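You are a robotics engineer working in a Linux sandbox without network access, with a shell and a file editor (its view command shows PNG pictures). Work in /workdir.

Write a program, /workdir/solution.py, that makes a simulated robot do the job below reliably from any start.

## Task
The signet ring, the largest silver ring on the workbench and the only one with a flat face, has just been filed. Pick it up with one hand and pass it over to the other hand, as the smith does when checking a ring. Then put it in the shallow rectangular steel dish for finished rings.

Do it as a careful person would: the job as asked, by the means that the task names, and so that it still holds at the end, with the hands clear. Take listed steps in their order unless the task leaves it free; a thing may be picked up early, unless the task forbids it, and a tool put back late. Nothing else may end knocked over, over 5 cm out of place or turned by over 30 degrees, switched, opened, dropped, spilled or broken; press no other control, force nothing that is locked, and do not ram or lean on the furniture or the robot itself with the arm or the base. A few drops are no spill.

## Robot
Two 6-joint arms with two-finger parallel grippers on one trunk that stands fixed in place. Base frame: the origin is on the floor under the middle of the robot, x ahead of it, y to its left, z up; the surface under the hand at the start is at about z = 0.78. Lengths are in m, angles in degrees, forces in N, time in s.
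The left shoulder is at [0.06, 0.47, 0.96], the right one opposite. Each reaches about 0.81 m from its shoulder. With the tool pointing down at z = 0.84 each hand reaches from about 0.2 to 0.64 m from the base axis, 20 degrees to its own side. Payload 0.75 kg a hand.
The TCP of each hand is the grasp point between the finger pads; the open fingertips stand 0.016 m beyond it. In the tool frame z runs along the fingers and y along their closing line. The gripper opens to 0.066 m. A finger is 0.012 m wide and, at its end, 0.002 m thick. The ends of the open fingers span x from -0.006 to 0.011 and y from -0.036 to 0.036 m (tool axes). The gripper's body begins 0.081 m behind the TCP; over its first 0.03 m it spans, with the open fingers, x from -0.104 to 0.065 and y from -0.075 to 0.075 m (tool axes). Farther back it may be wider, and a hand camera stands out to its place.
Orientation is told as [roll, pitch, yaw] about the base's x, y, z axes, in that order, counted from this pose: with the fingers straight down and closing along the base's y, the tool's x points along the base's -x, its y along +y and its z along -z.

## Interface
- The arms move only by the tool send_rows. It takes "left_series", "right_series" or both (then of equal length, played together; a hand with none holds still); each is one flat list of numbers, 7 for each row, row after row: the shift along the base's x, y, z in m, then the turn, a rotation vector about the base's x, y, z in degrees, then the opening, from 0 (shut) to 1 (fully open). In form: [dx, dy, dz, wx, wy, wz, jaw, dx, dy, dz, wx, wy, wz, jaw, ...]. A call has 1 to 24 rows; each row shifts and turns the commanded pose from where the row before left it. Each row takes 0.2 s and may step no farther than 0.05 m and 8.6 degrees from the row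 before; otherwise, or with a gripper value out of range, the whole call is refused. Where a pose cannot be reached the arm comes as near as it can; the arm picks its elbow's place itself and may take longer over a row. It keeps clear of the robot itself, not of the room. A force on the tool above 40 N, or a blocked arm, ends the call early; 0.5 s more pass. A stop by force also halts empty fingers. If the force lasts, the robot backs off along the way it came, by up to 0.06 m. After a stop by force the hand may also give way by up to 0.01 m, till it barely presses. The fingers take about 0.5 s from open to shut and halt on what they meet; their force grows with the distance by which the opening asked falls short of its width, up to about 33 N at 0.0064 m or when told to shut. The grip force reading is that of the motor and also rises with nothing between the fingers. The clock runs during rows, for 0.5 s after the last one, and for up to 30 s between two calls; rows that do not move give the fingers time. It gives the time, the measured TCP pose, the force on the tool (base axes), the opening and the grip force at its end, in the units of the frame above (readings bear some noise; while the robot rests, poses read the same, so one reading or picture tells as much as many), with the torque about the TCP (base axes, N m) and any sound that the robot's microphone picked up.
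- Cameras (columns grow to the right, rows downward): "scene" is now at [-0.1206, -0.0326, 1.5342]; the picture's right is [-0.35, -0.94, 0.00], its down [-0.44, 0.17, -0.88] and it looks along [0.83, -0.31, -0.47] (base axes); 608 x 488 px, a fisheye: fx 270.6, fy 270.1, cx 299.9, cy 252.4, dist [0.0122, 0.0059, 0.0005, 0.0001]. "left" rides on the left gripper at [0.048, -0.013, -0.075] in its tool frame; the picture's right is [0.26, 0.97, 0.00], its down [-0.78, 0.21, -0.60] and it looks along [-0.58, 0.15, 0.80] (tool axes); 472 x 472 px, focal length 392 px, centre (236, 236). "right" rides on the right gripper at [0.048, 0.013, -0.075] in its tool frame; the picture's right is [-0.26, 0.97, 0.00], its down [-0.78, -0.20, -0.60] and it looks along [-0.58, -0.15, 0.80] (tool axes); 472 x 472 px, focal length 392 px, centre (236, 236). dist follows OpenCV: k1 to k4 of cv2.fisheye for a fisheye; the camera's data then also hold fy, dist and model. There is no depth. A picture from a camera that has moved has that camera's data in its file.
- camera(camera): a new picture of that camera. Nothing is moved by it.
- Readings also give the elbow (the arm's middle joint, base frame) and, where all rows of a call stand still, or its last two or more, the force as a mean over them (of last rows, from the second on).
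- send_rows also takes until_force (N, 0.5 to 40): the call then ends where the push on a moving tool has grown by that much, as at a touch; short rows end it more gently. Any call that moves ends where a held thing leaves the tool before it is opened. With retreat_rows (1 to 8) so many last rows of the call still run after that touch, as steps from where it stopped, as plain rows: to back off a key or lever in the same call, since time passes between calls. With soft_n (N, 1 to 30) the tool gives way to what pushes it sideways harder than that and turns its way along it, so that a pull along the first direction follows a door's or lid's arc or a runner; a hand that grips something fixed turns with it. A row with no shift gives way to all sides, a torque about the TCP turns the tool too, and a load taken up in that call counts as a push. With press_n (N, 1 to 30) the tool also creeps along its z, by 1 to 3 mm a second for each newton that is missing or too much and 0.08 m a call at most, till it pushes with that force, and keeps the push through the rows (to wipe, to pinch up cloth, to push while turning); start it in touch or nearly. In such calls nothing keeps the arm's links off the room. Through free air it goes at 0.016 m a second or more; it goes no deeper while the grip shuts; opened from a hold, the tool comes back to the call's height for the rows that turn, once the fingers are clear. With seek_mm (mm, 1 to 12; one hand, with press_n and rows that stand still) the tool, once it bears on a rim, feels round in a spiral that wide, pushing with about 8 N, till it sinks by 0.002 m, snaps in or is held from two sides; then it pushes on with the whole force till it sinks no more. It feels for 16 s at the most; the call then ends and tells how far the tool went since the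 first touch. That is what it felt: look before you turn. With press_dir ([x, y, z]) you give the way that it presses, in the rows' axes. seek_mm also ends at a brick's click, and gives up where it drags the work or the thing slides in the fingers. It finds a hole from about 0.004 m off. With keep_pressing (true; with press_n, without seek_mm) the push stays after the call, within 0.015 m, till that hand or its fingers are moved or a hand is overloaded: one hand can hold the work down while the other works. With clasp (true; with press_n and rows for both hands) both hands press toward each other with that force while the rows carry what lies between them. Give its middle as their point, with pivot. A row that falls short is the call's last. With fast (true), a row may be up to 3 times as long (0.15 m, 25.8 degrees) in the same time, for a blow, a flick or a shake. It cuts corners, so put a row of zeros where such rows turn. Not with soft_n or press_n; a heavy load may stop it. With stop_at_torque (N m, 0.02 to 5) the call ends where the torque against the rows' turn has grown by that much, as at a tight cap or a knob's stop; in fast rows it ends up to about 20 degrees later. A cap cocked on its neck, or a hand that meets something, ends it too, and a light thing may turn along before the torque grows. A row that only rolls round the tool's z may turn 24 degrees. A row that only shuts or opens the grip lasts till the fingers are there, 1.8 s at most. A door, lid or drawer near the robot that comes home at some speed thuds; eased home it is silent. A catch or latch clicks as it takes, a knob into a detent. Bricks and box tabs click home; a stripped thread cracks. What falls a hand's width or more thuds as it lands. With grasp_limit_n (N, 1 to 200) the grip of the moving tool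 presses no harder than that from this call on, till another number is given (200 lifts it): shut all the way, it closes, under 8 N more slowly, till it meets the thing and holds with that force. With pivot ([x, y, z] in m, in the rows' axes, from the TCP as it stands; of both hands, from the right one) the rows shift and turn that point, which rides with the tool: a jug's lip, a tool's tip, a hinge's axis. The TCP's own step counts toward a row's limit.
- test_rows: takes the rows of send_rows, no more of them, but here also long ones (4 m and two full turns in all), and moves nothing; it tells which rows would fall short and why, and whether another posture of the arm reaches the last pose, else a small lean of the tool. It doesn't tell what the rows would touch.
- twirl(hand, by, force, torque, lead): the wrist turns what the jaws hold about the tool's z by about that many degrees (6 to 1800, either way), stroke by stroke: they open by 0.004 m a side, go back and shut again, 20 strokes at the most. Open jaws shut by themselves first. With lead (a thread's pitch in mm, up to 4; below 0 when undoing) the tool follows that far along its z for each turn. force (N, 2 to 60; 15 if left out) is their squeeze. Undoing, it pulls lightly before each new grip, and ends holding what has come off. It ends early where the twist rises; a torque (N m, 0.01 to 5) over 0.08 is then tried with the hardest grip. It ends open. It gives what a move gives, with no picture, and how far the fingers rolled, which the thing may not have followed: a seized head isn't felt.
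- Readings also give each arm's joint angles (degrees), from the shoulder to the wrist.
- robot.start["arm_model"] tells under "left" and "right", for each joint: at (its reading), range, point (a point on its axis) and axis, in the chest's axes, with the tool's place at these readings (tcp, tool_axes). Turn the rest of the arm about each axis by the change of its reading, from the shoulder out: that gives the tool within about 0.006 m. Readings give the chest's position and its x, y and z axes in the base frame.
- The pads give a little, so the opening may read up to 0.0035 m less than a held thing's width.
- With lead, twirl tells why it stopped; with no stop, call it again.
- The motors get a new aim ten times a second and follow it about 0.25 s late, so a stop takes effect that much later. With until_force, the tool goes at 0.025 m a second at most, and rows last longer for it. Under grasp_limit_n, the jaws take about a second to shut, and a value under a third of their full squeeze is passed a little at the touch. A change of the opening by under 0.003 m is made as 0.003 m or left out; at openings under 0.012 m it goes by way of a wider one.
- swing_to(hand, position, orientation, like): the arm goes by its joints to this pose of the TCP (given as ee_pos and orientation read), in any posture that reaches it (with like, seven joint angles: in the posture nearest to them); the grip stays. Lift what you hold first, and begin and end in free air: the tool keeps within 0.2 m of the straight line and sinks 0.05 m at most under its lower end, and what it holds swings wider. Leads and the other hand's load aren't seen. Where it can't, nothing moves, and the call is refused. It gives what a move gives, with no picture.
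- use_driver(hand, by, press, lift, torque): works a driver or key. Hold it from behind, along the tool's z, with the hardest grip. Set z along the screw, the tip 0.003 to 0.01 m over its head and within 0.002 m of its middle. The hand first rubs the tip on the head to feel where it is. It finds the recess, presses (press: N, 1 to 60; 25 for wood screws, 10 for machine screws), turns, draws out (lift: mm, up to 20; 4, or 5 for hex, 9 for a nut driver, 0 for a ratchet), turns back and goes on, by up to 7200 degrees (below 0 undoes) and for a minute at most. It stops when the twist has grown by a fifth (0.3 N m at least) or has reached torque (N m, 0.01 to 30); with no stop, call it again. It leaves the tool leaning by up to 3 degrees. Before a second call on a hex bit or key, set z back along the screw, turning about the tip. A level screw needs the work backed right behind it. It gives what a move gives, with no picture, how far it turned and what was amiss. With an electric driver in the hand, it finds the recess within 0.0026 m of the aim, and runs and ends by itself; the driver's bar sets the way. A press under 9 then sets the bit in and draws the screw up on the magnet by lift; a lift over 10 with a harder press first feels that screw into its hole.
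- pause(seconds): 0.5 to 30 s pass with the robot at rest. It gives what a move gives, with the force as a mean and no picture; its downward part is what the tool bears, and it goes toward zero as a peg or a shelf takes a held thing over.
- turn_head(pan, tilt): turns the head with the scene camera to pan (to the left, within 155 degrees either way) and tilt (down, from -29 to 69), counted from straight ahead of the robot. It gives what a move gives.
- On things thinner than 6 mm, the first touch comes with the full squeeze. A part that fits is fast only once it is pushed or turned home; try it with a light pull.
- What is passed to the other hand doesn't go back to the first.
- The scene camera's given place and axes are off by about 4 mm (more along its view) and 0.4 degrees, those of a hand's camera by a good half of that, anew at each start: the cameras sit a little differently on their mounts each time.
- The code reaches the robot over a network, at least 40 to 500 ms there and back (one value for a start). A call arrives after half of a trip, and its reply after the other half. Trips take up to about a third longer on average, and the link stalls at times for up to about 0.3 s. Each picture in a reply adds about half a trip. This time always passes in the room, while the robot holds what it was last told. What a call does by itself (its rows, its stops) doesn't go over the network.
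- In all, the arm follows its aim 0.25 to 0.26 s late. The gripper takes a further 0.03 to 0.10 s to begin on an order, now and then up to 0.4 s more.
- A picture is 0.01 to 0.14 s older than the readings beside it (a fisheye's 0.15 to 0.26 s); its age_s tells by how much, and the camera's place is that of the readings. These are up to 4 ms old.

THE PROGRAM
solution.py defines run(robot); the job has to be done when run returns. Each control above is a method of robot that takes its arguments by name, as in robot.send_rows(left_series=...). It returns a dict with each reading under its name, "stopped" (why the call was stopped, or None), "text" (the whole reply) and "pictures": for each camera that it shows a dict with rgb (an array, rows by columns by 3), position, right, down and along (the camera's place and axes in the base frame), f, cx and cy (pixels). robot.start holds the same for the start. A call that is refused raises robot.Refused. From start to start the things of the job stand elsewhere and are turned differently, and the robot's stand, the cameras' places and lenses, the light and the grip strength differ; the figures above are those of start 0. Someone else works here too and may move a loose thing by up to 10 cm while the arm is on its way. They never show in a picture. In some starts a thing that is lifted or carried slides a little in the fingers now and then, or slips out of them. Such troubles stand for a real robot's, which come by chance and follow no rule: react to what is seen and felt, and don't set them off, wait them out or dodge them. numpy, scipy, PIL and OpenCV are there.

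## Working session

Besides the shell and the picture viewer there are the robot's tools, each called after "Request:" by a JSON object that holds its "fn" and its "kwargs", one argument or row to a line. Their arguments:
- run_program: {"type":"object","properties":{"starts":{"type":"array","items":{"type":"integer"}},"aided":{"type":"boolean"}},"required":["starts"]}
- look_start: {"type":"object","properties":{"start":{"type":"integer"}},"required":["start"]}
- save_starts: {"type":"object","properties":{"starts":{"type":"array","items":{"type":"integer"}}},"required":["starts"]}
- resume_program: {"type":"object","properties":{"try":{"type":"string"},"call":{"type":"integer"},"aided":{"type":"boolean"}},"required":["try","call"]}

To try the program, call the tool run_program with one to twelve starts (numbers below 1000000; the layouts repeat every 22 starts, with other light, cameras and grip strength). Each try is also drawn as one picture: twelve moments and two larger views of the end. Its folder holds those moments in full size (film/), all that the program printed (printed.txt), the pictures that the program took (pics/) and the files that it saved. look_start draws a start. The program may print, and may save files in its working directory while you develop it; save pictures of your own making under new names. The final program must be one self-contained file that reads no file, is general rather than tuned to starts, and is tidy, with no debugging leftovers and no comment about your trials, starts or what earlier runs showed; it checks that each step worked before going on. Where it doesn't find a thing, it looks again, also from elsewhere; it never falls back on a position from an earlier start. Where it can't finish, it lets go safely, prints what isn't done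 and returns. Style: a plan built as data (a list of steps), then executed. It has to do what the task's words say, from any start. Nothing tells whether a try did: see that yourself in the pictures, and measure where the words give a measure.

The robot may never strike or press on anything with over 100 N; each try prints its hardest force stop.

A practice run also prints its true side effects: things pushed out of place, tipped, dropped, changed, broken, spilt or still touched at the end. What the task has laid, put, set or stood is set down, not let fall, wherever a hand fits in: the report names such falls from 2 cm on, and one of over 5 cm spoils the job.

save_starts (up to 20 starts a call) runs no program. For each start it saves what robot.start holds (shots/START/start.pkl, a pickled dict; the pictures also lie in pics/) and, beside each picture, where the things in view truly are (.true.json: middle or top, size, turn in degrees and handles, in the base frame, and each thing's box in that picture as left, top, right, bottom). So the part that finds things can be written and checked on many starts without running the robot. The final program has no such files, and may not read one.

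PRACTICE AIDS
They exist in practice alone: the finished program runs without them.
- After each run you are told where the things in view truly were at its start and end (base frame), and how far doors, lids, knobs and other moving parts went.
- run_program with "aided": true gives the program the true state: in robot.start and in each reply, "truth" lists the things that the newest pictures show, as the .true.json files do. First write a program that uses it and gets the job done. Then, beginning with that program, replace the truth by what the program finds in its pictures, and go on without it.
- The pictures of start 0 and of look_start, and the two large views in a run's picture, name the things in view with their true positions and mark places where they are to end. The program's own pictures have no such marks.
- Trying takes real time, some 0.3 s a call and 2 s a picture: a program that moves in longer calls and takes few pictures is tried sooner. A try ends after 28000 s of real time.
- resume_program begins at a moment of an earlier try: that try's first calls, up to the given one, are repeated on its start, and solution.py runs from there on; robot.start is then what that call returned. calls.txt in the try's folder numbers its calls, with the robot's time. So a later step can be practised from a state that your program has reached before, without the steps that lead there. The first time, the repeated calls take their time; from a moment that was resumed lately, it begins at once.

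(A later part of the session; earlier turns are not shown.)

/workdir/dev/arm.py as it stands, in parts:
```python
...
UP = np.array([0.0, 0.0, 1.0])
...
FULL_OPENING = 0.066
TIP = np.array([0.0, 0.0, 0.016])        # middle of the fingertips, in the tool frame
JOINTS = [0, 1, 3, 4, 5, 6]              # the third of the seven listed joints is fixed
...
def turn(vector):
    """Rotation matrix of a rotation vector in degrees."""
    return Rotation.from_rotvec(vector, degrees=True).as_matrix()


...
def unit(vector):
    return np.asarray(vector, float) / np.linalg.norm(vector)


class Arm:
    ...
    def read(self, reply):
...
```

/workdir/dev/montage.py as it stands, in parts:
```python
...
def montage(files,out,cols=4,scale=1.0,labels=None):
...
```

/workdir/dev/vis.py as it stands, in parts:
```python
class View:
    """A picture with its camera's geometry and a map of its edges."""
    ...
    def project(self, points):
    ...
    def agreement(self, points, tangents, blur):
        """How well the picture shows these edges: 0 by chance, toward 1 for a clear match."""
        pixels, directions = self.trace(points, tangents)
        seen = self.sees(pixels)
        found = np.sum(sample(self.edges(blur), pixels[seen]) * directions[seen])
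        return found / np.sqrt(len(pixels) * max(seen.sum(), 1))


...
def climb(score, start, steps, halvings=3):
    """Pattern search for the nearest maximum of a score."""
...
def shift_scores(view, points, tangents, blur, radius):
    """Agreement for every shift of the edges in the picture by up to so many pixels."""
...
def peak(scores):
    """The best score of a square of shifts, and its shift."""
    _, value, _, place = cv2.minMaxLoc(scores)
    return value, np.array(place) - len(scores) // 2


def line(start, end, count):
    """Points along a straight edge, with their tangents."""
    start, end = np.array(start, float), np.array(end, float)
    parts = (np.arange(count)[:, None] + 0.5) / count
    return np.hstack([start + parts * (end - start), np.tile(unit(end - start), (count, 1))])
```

```bash
cd /workdir && cat dev/f1.py dev/e6.py show.py montage.py
```

```text
import pickle,sys
exec(open('dev/arm.py').read()+open('dev/vis.py').read())
from montage import montage
np.set_printoptions(precision=3,suppress=True,linewidth=200)
CAM={'left':np.array([0.048,-0.0128,-0.075]),'right':np.array([0.048,0.0128,-0.075])}
def tool_view(p,side):
    al=unit([-0.5765,0.1528*(1 if side=='left' else -1),0.8027]);ri=unit(np.cross(al,[0,0,-1.]));ri*=np.sign(ri[1]);dn=np.cross(al,ri)
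    return View(dict(p,position=CAM[side]-TIP,right=ri,down=dn,along=al))
def finger_edges(w,s,L=0.04):
    h,k,t,m,k2,sl=s;E=[]
    for g in(-1,1):
        y=g*w/2
        E+=[line([h,y,0],[-h,y,0],10),line([-h,y,0],[-h-k*L,y+g*sl*L,-L],20),line([h,y+g*t,0],[h+k2*L,y+g*(t+m*L),-L],20)]
    E=np.vstack(E);return E[:,:3],E[:,3:]
def calib(v,w,s):
    P,T=finger_edges(w,s);best=None
    for d in(-0.006,-0.003,0,0.003,0.006):
        o=unit(-v.position)*d
        val,sh=peak(shift_scores(v,P+o,T,2.0,40))
        if best is None or val>best[0]: best=(val,v.ray(v.project(o)+sh)*np.linalg.norm(o-v.position)+v.position)
    o=best[1]
    for blur,st in((2.0,0.001),(0.7,0.0004)):
        o,val=climb(lambda x:v.agreement(P+x,T,blur),o,[st]*3)
    return o,val
if __name__=='__main__':
    data=[]
    for n,k,r in pickle.load(open('runs/005_start0/log.pkl','rb')):
        if 'left_width' in r:w=r['left_width']
        if n in('camera:h0.03','camera:j0.5','camera:j0.7'): data.append((tool_view(r['pictures']['left'],'left'),w))
    x=np.array([1.55e-3,2.87e-3,1.97e-3,4.95e-3,0.19,1.43e-3,0.43,0.2,0])
    def sc(x,blur): 
        return np.mean([v.agreement(finger_edges(w,x[3:])[0]+x[:3],finger_edges(w,x[3:])[1],blur) for v,w in data])
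    best=max(((sc(np.r_[x[:4],k,x[5:8],m],1.5),k,m) for k in np.arange(0.0,0.5,0.02) for m in np.arange(-0.05,0.1,0.005)));print(best)
    x[4]=best[1];x[8]=best[2]
    for blur in(1.5,0.7):
        x,val=climb(lambda x:sc(x,blur),x,[3e-4]*4+[0.01,3e-4,0.02,0.01,0.004],4);print(x*1e3,val)
    best=max(((sc(np.r_[x[:6],m,k,x[8]],0.7),k,m) for k in np.arange(0.1,0.4,0.01) for m in np.arange(0.2,0.6,0.01)));print(best)
    x[6]=best[2];x[7]=best[1]
    S=x[3:]
    for s in range(0,40):
        st=pickle.load(open(f'shots/{s}/start.pkl','rb'));out=''
        for h in('left','right'):
            o,val=calib(tool_view(st['pictures'][h],h),st[h+'_width'],S);out+=f' {np.round(o*1e3,1)} {val:.2f}'
        print(s,out,end='\n' if s%2 else ' | ')
    ims=[]
    for v,w in data[:3]:
        im=np.clip(v.rgb[:,:,::-1]*1.7,0,255).astype(np.uint8).copy()
        for u in v.project(finger_edges(w,x[3:],0.06)[0]+x[:3]): cv2.circle(im,tuple(np.rint(u).astype(int)),1,(0,0,255),-1)
        ims.append(im)
    montage(ims,'viz/a.png',3,1)
def frames(th):
    b=np.radians(th/2)
    a=np.array([np.sin(b),np.cos(b),0]); f=np.array([np.cos(b),-np.sin(b),0])
    t=np.radians(th)
    z=np.sin(t)*f-np.cos(t)*a; x=-np.cos(t)*f-np.sin(t)*a
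    xr=np.cross(f,a)
    return np.column_stack([x,np.cross(z,x),z]),np.column_stack([xr,np.cross(a,xr),a])
def run(robot):
    np.set_printoptions(precision=1,suppress=True,linewidth=200)
    L,Rr=Arm(robot,'left'),Arm(robot,'right')
    known={}
    def truth(rep):
        for t in rep.get('truth',[]): known[t['name']]=t
        return known.get('polished signet ring')
    def look(c,tag):
        robot.tag=tag; t=truth(robot.camera(camera=c))
        if t: open('o.txt','a').write(f"   look {c} {tag} {t['centre']} {t['yaw']} {t['tilt']} inL {L.rotation.T@(t['centre']-L.position)*1e3} inR {Rr.rotation.T@(t['centre']-Rr.position)*1e3}\n")
        return t
    def go(a,p,R,tag,tries=3,within=0.0015,**k):
        robot.tag=tag; es=[]
        for i in range(tries):
            ok=a.move(p,R,**k); es.append(f'{(a.position-p)*1e3}'+('' if ok else ' FAIL'))
            if np.linalg.norm(a.position-p)<within or not ok: break
        open('o.txt','a').write(f"{tag} {a.side} {' '.join(es)} w {a.width}\n")
    truth(robot.start)
    L.jaw=Rr.jaw=0.05/0.066
    go(Rr,np.array([0.33,-0.38,0.99]),TOOL_DOWN,'park',tries=1)
    go(L,np.array([0.33,0.35,0.99]),TOOL_DOWN,'park',tries=1)
    robot.turn_head(pan=0,tilt=45)
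    look('left','park');look('right','park');t=look('scene','park')
    for d in (0.11,0.06,0.025):
        for k in range(3):
            P=np.array(t['centre']); r=np.linalg.norm((P-L.shoulder)[:2]); tilt=float(np.clip(25+(r-0.64)/0.07*17,25,48)); R=L.leaning(P,tilt)
            go(L,P-R[:,2]*d,R,f'h{d}')
            t=look('left',f'h{d}')
            if np.linalg.norm(t['centre']-P)<0.003: break
    P=np.array(t['centre'])
    for z in (0.003,-0.002,-0.006,-0.01,-0.014):
        go(L,P+UP*z+R[:,2]*[1,1,0]*0.003,R,f'z{z}',tries=1,stride=0.005)
        if z==0.003: look('left',f'z{z}')
        if L.position[2]-P[2]-z>0.003: break
    L.grip(0)
    go(L,P+UP*0.1,R,'up',tries=1); look('left','up')
    H=np.array([0.42,0,0.93])
    RL,RR=frames(tilt)
    go(L,H,RL,'hp',tries=2)
    Rr.jaw=0.045/0.066
    for d in (0.08,0.05,0.025):
        go(Rr,H-RR[:,2]*d,RR,f'r{d}'); t=look('right',f'r{d}')
    look('left','r')
    go(Rr,H-RR[:,2]*0.1,RR,'back',tries=1)
    Rr.jaw=0.024/0.066
    D=np.array(known['steel dish']['centre']); R=Rr.leaning(D,38)
    for d in (0.14,0.07):
        go(Rr,D-R[:,2]*d,R,f'd{d}',tries=1); look('right',f'd{d}')
import sys,pickle,cv2,numpy as np,re
from montage import montage
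# show.py out cols scale regex runs...
ims=[];lab=[]
for d in sys.argv[5:]:
    for i,(n,k,r) in enumerate(pickle.load(open(d+'/log.pkl','rb'))):
        if n.startswith('camera') and re.fullmatch(sys.argv[4],k['camera']+':'+n[7:]):
            ims.append(np.ascontiguousarray(r['pictures'][k['camera']]['rgb'][:,:,::-1]));lab.append(f"{d.split('/')[-1]} #{i} {k['camera']} {n[7:]}")
montage(ims,sys.argv[1],int(sys.argv[2]),float(sys.argv[3]),lab)
import sys,cv2,numpy as np
def montage(files,out,cols=4,scale=1.0,labels=None):
    ims=[cv2.imread(f) if isinstance(f,str) else f for f in files]
    h=max(i.shape[0] for i in ims);w=max(i.shape[1] for i in ims)
    rows=(len(ims)+cols-1)//cols
    M=np.zeros((rows*h,cols*w,3),np.uint8)
    for k,i in enumerate(ims):
        r,c=divmod(k,cols)
        M[r*h:r*h+i.shape[0],c*w:c*w+i.shape[1]]=i
        l=labels[k] if labels else (files[k][-28:] if isinstance(files[k],str) else str(k))
        cv2.putText(M,l,(c*w+3,r*h+14),0,0.45,(0,255,255),1)
    if scale!=1: M=cv2.resize(M,None,fx=scale,fy=scale,interpolation=cv2.INTER_AREA if scale<1 else cv2.INTER_CUBIC)
    cv2.imwrite(out,M)
if __name__=='__main__':
    montage(sys.argv[4:],sys.argv[1],int(sys.argv[2]),float(sys.argv[3]))
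```

```bash
cd /workdir && python show.py viz/a.png 4 1 'left:(h0.11|h0.06|h0.025|z0.003)' runs/009_start1 runs/009_start6 && python show.py viz/b.png 2 1.5 'scene:park' runs/009_start1 runs/009_start6 runs/009_start13 runs/009_start20 && cat runs/009_start1/o.txt
```

```text
park right [-1.3 -1.1  6.1] w 0.05
park left [ 0.6 -0.5  2.3] w 0.05
   look left park [0.641, 0.146, 0.786] -83.0 1 inL [-309.  -203.1  208.8] inR [-311.2  524.9  217.2]
   look right park [0.641, 0.146, 0.786] -83.0 1 inL [-309.  -203.1  208.8] inR [-311.2  524.9  217.2]
   look scene park [0.641, 0.146, 0.786] -83.0 1 inL [-309.  -203.1  208.8] inR [-311.2  524.9  217.2]
h0.11 left [ -4.1  -0.6 -16.9] [-1.5  0.3 -2.5] [ 1.6 -1.4  3.2] w 0.05
   look left h0.11 [0.641, 0.146, 0.786] -83.0 1 inL [  5.2   0.6 111.6] inR [-311.2  524.9  217.2]
h0.06 left [-2.8  1.5  0.9] [-0.1  0.5  0.7] w 0.05
   look left h0.06 [0.641, 0.146, 0.786] -83.0 1 inL [ 0.2 -0.5 60.8] inR [-311.2  524.9  217.2]
h0.025 left [-1.6  1.2 -1.6] [ 0.6 -0.6  0.4] w 0.05
   look left h0.025 [0.641, 0.146, 0.786] -83.0 1 inL [ 0.9  0.3 24.9] inR [-311.2  524.9  217.2]
z0.003 left [-1.5  0.9 -0.4] w 0.05
   look left z0.003 [0.641, 0.146, 0.786] -83.0 1 inL [ 1.2 -0.   2.3] inR [-311.2  524.9  217.2]
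z-0.002 left [1.9 0.4 2.2] w 0.05
z-0.006 left [ 2.2 -0.1  5.7] w 0.0497
up left [ -0.9  -0.9 -16.5] w 0.025
   look left up [0.636, 0.144, 0.866] -79.0 4 inL [ 4.3 -2.9  1.5] inR [-306.6  523.7  137.2]
hp left [-2.4 -5.5 12.7] [-1.8 -1.   1.3] w 0.025
r0.08 right [ -7.    0.6 -14.7] [-0.5  0.3 -0.5] w 0.045
   look right r0.08 [0.398, -0.01, 0.919] -23.0 88 inL [21.8 12.4  3.2] inR [-10.8 -18.   64.3]
r0.05 right [ 2.2 -1.4 -2.9] [0.2 0.4 0.4] w 0.045
   look right r0.05 [0.397, -0.01, 0.919] -23.0 88 inL [22.8 12.4  3. ] inR [-11.3 -19.4  33.9]
r0.025 right [-1.9 -1.5 -1.7] [ 1.   1.3 -0.5] [-1.5  0.7 -0.7] w 0.045
   look right r0.025 [0.397, -0.01, 0.918] -23.0 88 inL [22.8 13.4  3. ] inR [-11.3 -17.8   9. ]
   look left r [0.397, -0.01, 0.918] -23.0 88 inL [22.8 13.4  3. ] inR [-11.3 -17.8   9. ]
back right [2.6 0.9 3. ] w 0.045
d0.14 right [ -8.4  -7.8 -23. ] w 0.0239
   look right d0.14 [0.397, -0.009, 0.916] -23.0 88 inL [22.5 15.4  2. ] inR [ -4.  161.8 -44.8]
d0.07 right [-1.2 -3.8 -1. ] w 0.0239
   look right d0.07 [0.397, -0.009, 0.916] -23.0 88 inL [22.5 15.4  2. ] inR [  15.3  162.9 -103.8]
```

View /workdir/viz/a.png

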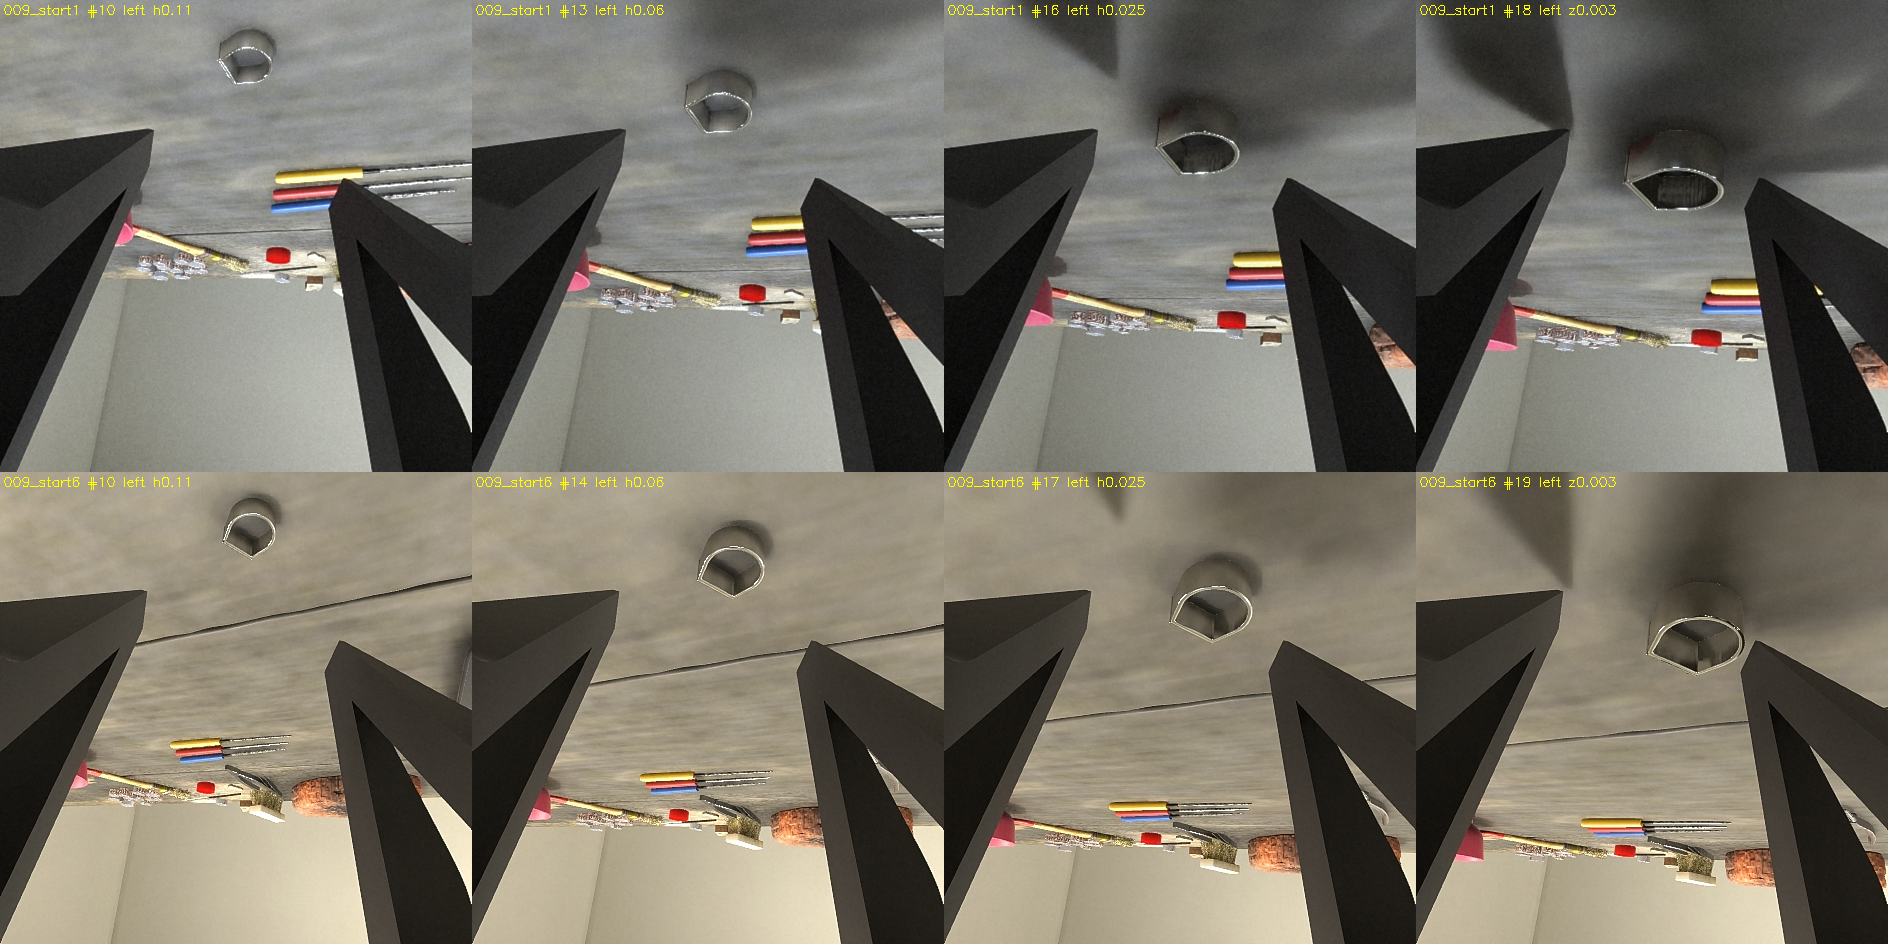

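View /workdir/viz/b.png

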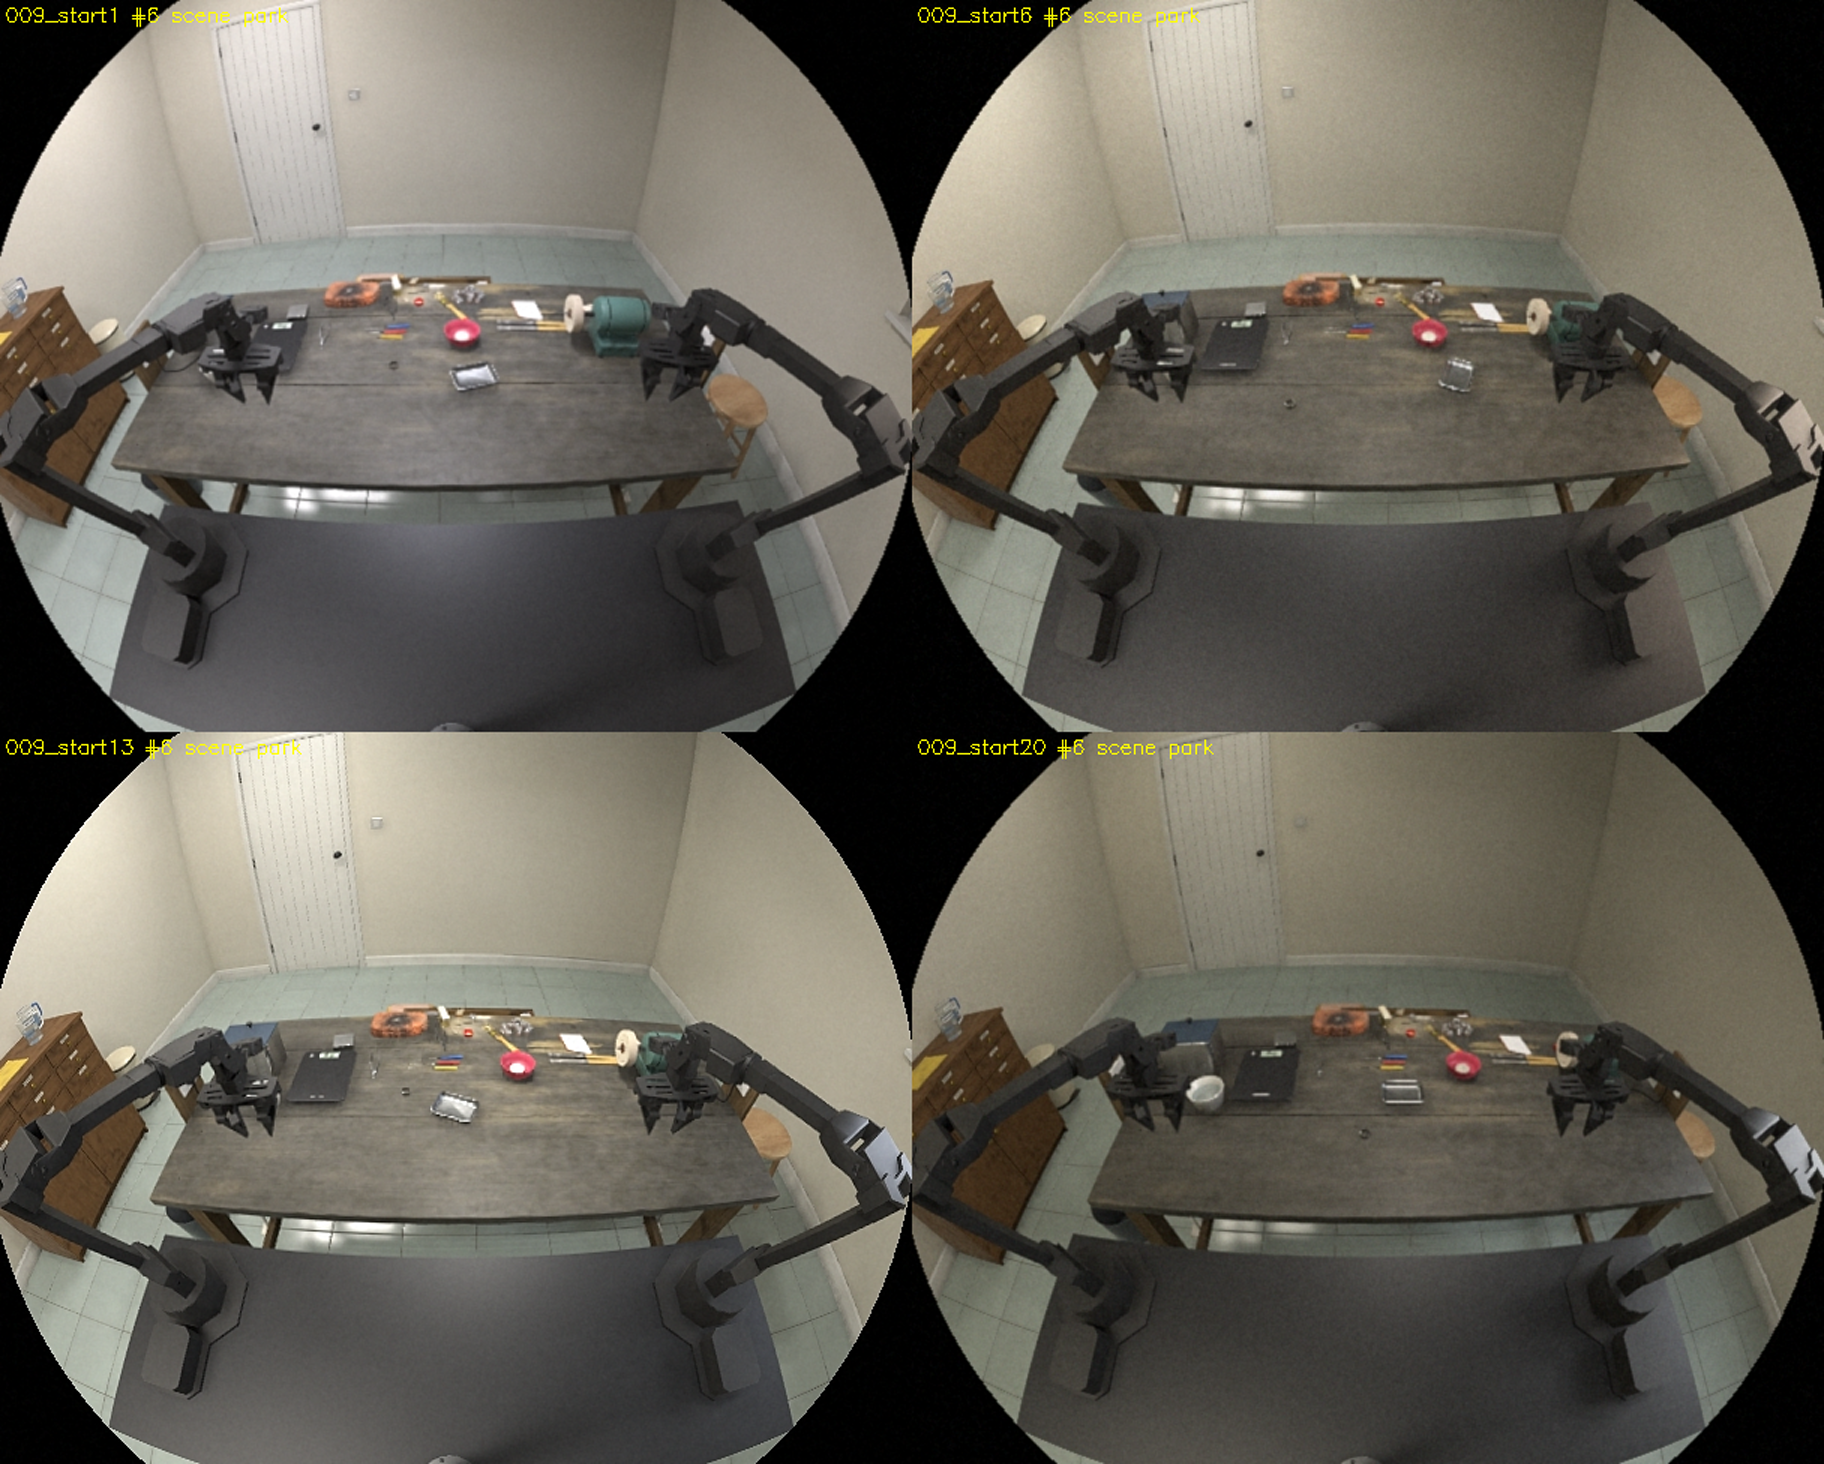

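```bash
cd /workdir && python show.py viz/a.png 4 1 'right:(r0.08|r0.025|d0.14|d0.07)' runs/009_start1 runs/009_start6 runs/009_start13 runs/009_start20
```

```text
(no output)
```

View /workdir/viz/a.png

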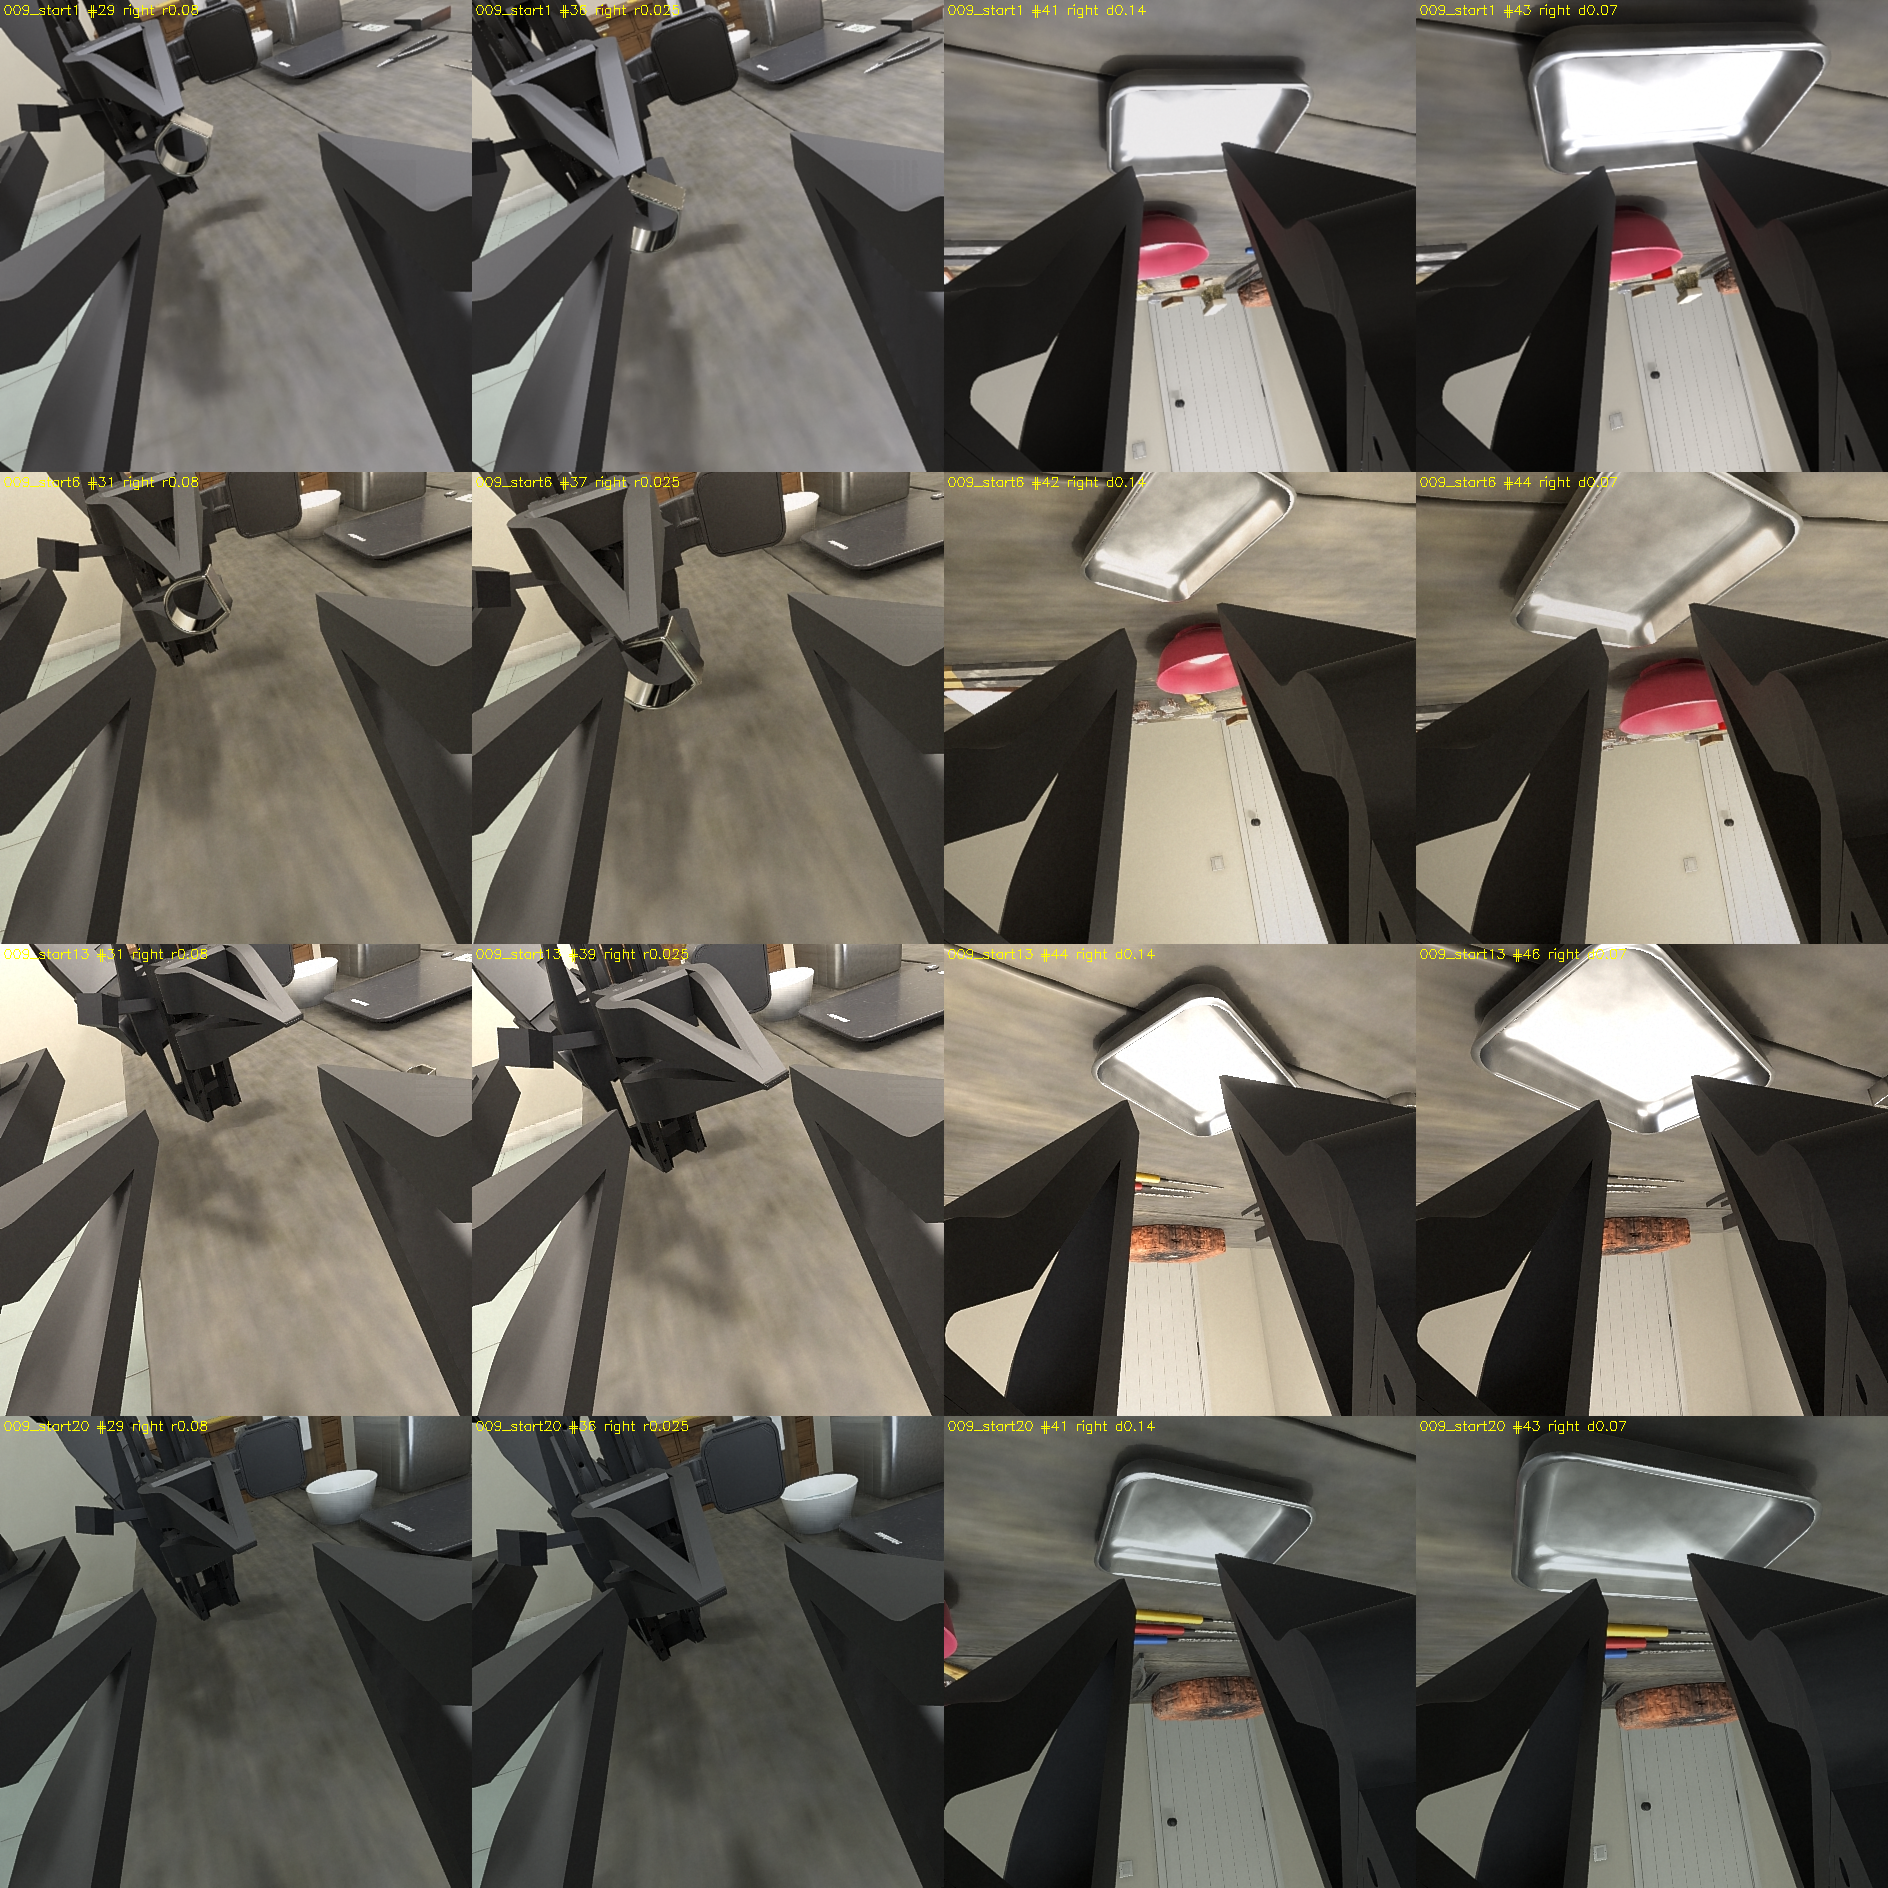

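```bash
cd /workdir && cat > dev/data.py <<'EOF'
import pickle,re,glob
def pics(pattern,runs):
    """yield (run,index,tag,picture,last readings,truth dict)"""
    for d in runs:
        rd={};known={}
        for i,(n,k,r) in enumerate(pickle.load(open(d+'/log.pkl','rb'))):
            if 'left_width' in r: rd=r
            for t in r.get('truth',[]): known[t['name']]=t
            if n.startswith('camera') and re.fullmatch(pattern,k['camera']+':'+n[7:]):
                yield d.split('/')[-1],i,n[7:],r['pictures'][k['camera']],rd,dict(known)
EOF
cat > dev/t1.py <<'EOF'
exec(open('dev/arm.py').read()+open('dev/vis.py').read())
from data import pics
from montage import montage
import glob
ims=[]
for run,i,tag,p,rd,tr in pics('left:(h0.06|h0.025)',['runs/009_start1','runs/009_start6','runs/009_start20','runs/008_start14']):
    v=View(p);u=v.project(np.array(tr['polished signet ring']['centre'])).astype(int)
    im=cv2.getRectSubPix(np.ascontiguousarray(p['rgb'][:,:,::-1]),(150,150),(float(u[0]),float(u[1])))
    im=np.clip(im*(110/np.median(im)),0,255).astype(np.uint8)
    ims.append(cv2.resize(im,None,fx=3,fy=3,interpolation=cv2.INTER_CUBIC))
montage(ims[:8],'viz/a.png',4,1)
EOF
python dev/t1.py
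```

```text
(no output)
```

View /workdir/viz/a.png

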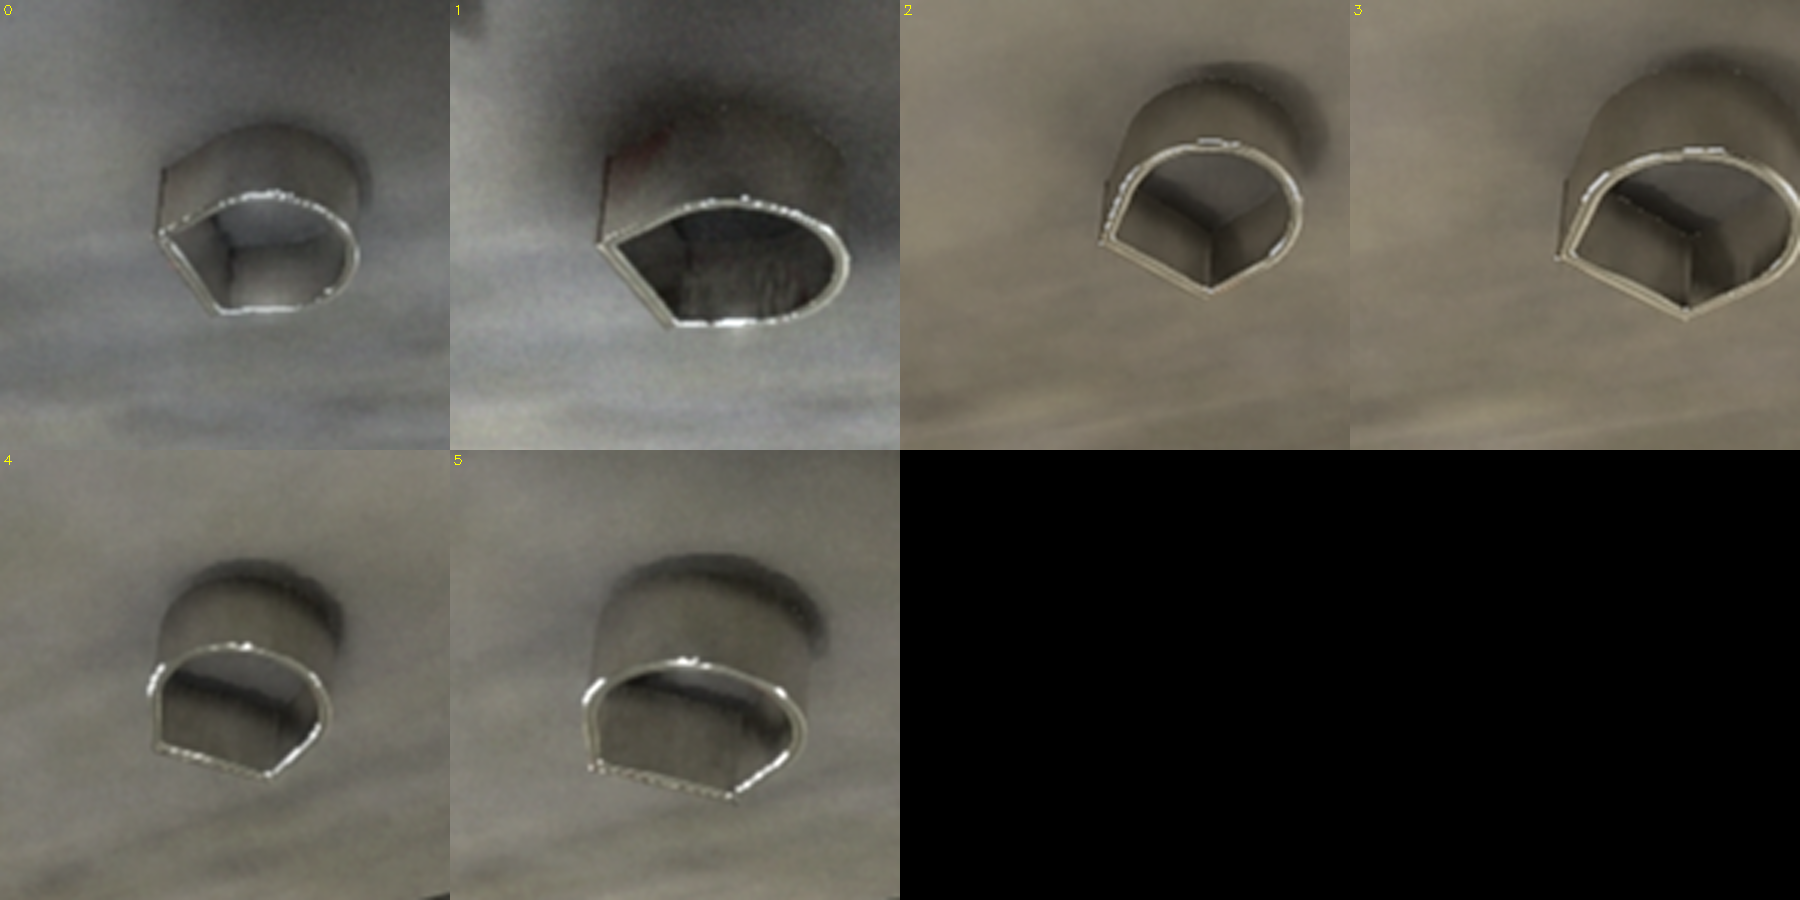

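```bash
cd /workdir && sed -i 's/^TIP = np.array(\[0.0, 0.0, 0.016\])  /TIP = np.array([0.004, 0.0, 0.016])/' dev/arm.py && grep -n "^TIP" dev/arm.py && cat > dev/r1.py <<'EOF'
exec(open('dev/arm.py').read()+open('dev/vis.py').read())
from data import pics
from montage import montage
import glob,time,pickle
np.set_printoptions(precision=1,suppress=True,linewidth=200)
def outline(radius,face,half,n=1):
    corner=np.array([face,half,0]); start=np.arctan2(half,face)+np.arccos(radius/np.linalg.norm(corner))
    a=np.linspace(start,2*np.pi-start,36*n)
    arc=np.column_stack([radius*np.cos(a),radius*np.sin(a),0*a,-np.sin(a),np.cos(a),0*a])
    mirror=corner*[1,-1,1]
    return np.vstack([arc,line(arc[-1,:3],mirror,9*n),line(mirror,corner,15*n),line(corner,arc[0,:3],9*n)])
SH=np.array([10.55,11.2,7.7,11.0,0.65])*1e-3
def ring_edges(view,centre,axes,sh=None,far=0.5):
    sh=SH if sh is None else sh
    o=outline(*sh[:3]); P,T=o[:,:3],o[:,3:]; N=np.cross(T,UP)
    eye=(view.position-centre)@axes; lift=UP*np.sign(eye[2])*sh[3]/2
    facing=np.sum((eye-P)*N,1)>0
    Po=(P+sh[4]*N-lift)[facing][::2]
    Pi=P-sh[4]*N-lift
    thru=Pi+(eye-Pi)*(2*lift[2]/(eye[2]+lift[2]))
    vis=~facing&(np.hypot(thru[:,0],thru[:,1])<sh[0]-sh[4])
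    E=[np.hstack([P+lift,T]),np.hstack([Po,T[facing][::2]]),np.hstack([Pi,T])[vis][::2]]
    for i in np.nonzero(facing!=np.roll(facing,1))[0]:
        q=P[i]+sh[4]*N[i]; E.append(line(q-lift,q+lift,5))
    E=np.vstack(E)
    return centre+E[:,:3]@axes.T,E[:,3:]@axes.T
def search(view,guess,base,radius,depths,blur=1.5):
    out=[]
    d0=np.linalg.norm(guess-view.position);ray=unit(guess-view.position)
    for k in depths:
        c=view.position+ray*d0*k
        for yaw in range(0,360,20):
            A=base@turn(UP*yaw)
            val,s=peak(shift_scores(view,*ring_edges(view,c,A),blur,radius))
            out.append((val,view.position+view.ray(view.project(c)+s)*d0*k,A))
    return sorted(out,key=lambda o:-o[0])
def refine(view,c,A,tilt=2,sh=None):
    ray=unit(c-view.position);u=unit(np.cross(ray,view.axes[0]));B=np.array([u,np.cross(ray,u),ray])
    pose=lambda x:(c+x[:3]@B,A@turn(x[3:]))
    x=np.zeros(6)
    for blur,k in((2.0,1),(1.0,0.4)):
        x,val=climb(lambda x:view.agreement(*ring_edges(view,*pose(x),sh),blur),x,np.array([6e-4,6e-4,3e-3,tilt,tilt,5])*k,2)
    return val,*pose(x)
def draw(v,c,A,size=150,k=3):
    u=v.project(c)
    im=cv2.getRectSubPix(np.ascontiguousarray(v.rgb[:,:,::-1]),(size,size),(float(u[0]),float(u[1])))
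    im=np.clip(im*(110/np.median(im)),0,255).astype(np.uint8);im=cv2.resize(im,None,fx=k,fy=k,interpolation=cv2.INTER_CUBIC)
    for q in (v.project(ring_edges(v,c,A)[0])-u+(size-1)/2+0.5)*k-0.5: cv2.circle(im,tuple(np.rint(q).astype(int)),1,(0,0,255),-1)
    return im
if __name__=='__main__':
    ims=[];fits=[]
    for run,i,tag,p,rd,tr in pics('left:(h0.11|h0.06|h0.025|z0.003)',['runs/009_start1','runs/009_start6','runs/009_start20','runs/009_start13']):
        v=View(p);t=tr['polished signet ring'];g=np.array(t['centre']);t0=time.time()
        o=search(v,g,np.eye(3),80,(0.9,1,1.1));t1=time.time()
        val,c,A=refine(v,*o[0][1:])
        print(run,tag,f'{o[0][0]:.2f} {val:.2f}',(c-g)*1e3,f"yaw {np.degrees(np.arctan2(A[1,0],A[0,0])):.0f} {t['yaw']} tilt {np.degrees(np.arccos(A[2,2])):.1f} t {t1-t0:.2f} {time.time()-t1:.2f}")
        ims.append(draw(v,c,A));fits.append((p,c,A,val))
    montage(ims[:16],'viz/a.png',4,1);pickle.dump(fits,open('dev/fits.pkl','wb'))
EOF
python dev/r1.py
```

```text
8:TIP = np.array([0.004, 0.0, 0.016])      # middle of the fingertips, in the tool frame
009_start1 h0.11 0.44 0.57 [ 6.6  2.5 -7.8] yaw -81 -83.0 tilt 2.0 t 0.22 0.08
009_start1 h0.06 0.45 0.55 [ 7.   3.9 -6.5] yaw -79 -83.0 tilt 1.6 t 0.22 0.09
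009_start1 h0.025 0.55 0.82 [ 9.2  4.  -6.6] yaw -80 -83.0 tilt 1.8 t 0.23 0.07
009_start1 z0.003 0.48 0.79 [ 4.6  6.2 -2.7] yaw -79 -83.0 tilt 4.3 t 0.25 0.08
009_start6 h0.11 0.68 0.88 [-1.9  8.9 -6.6] yaw -53 -56.0 tilt 5.7 t 0.21 0.09
009_start6 h0.06 0.61 0.78 [  7.6   8.2 -13.1] yaw -54 -56.0 tilt 1.4 t 0.23 0.11
009_start6 h0.025 0.55 0.79 [ 3.1 11.4 -5.4] yaw -55 -56.0 tilt 4.6 t 0.23 0.07
009_start6 z0.003 0.51 0.84 [ 6.5 11.7 -6.6] yaw -54 -56.0 tilt 1.7 t 0.25 0.08
009_start20 h0.11 0.54 0.76 [ 2.5  0.9 -3.9] yaw -52 -52.0 tilt 5.4 t 0.21 0.09
009_start20 h0.06 0.52 0.74 [-0.4  4.1  1.6] yaw -52 -52.0 tilt 5.1 t 0.22 0.07
009_start20 h0.025 0.44 0.63 [ 7.5 -2.9 -4.5] yaw -51 -52.0 tilt 2.0 t 0.23 0.06
009_start20 z0.003 0.39 0.54 [0.4 1.7 0.6] yaw -47 -52.0 tilt 4.2 t 0.25 0.07
009_start13 h0.11 0.80 0.97 [ 10.1  -1.6 -23.6] yaw 4 3.0 tilt 2.7 t 0.21 0.07
009_start13 h0.06 0.76 0.93 [  1.5   0.7 -13.5] yaw 0 3.0 tilt 5.8 t 0.22 0.06
009_start13 h0.025 0.00 0.00 [-6.9 -3.4  6.2] yaw 0 6.0 tilt 0.0 t 0.74 0.04
009_start13 z0.003 0.00 0.00 [-1.9 -1.9  4.7] yaw 0 6.0 tilt 0.0 t 39.00 0.03
```

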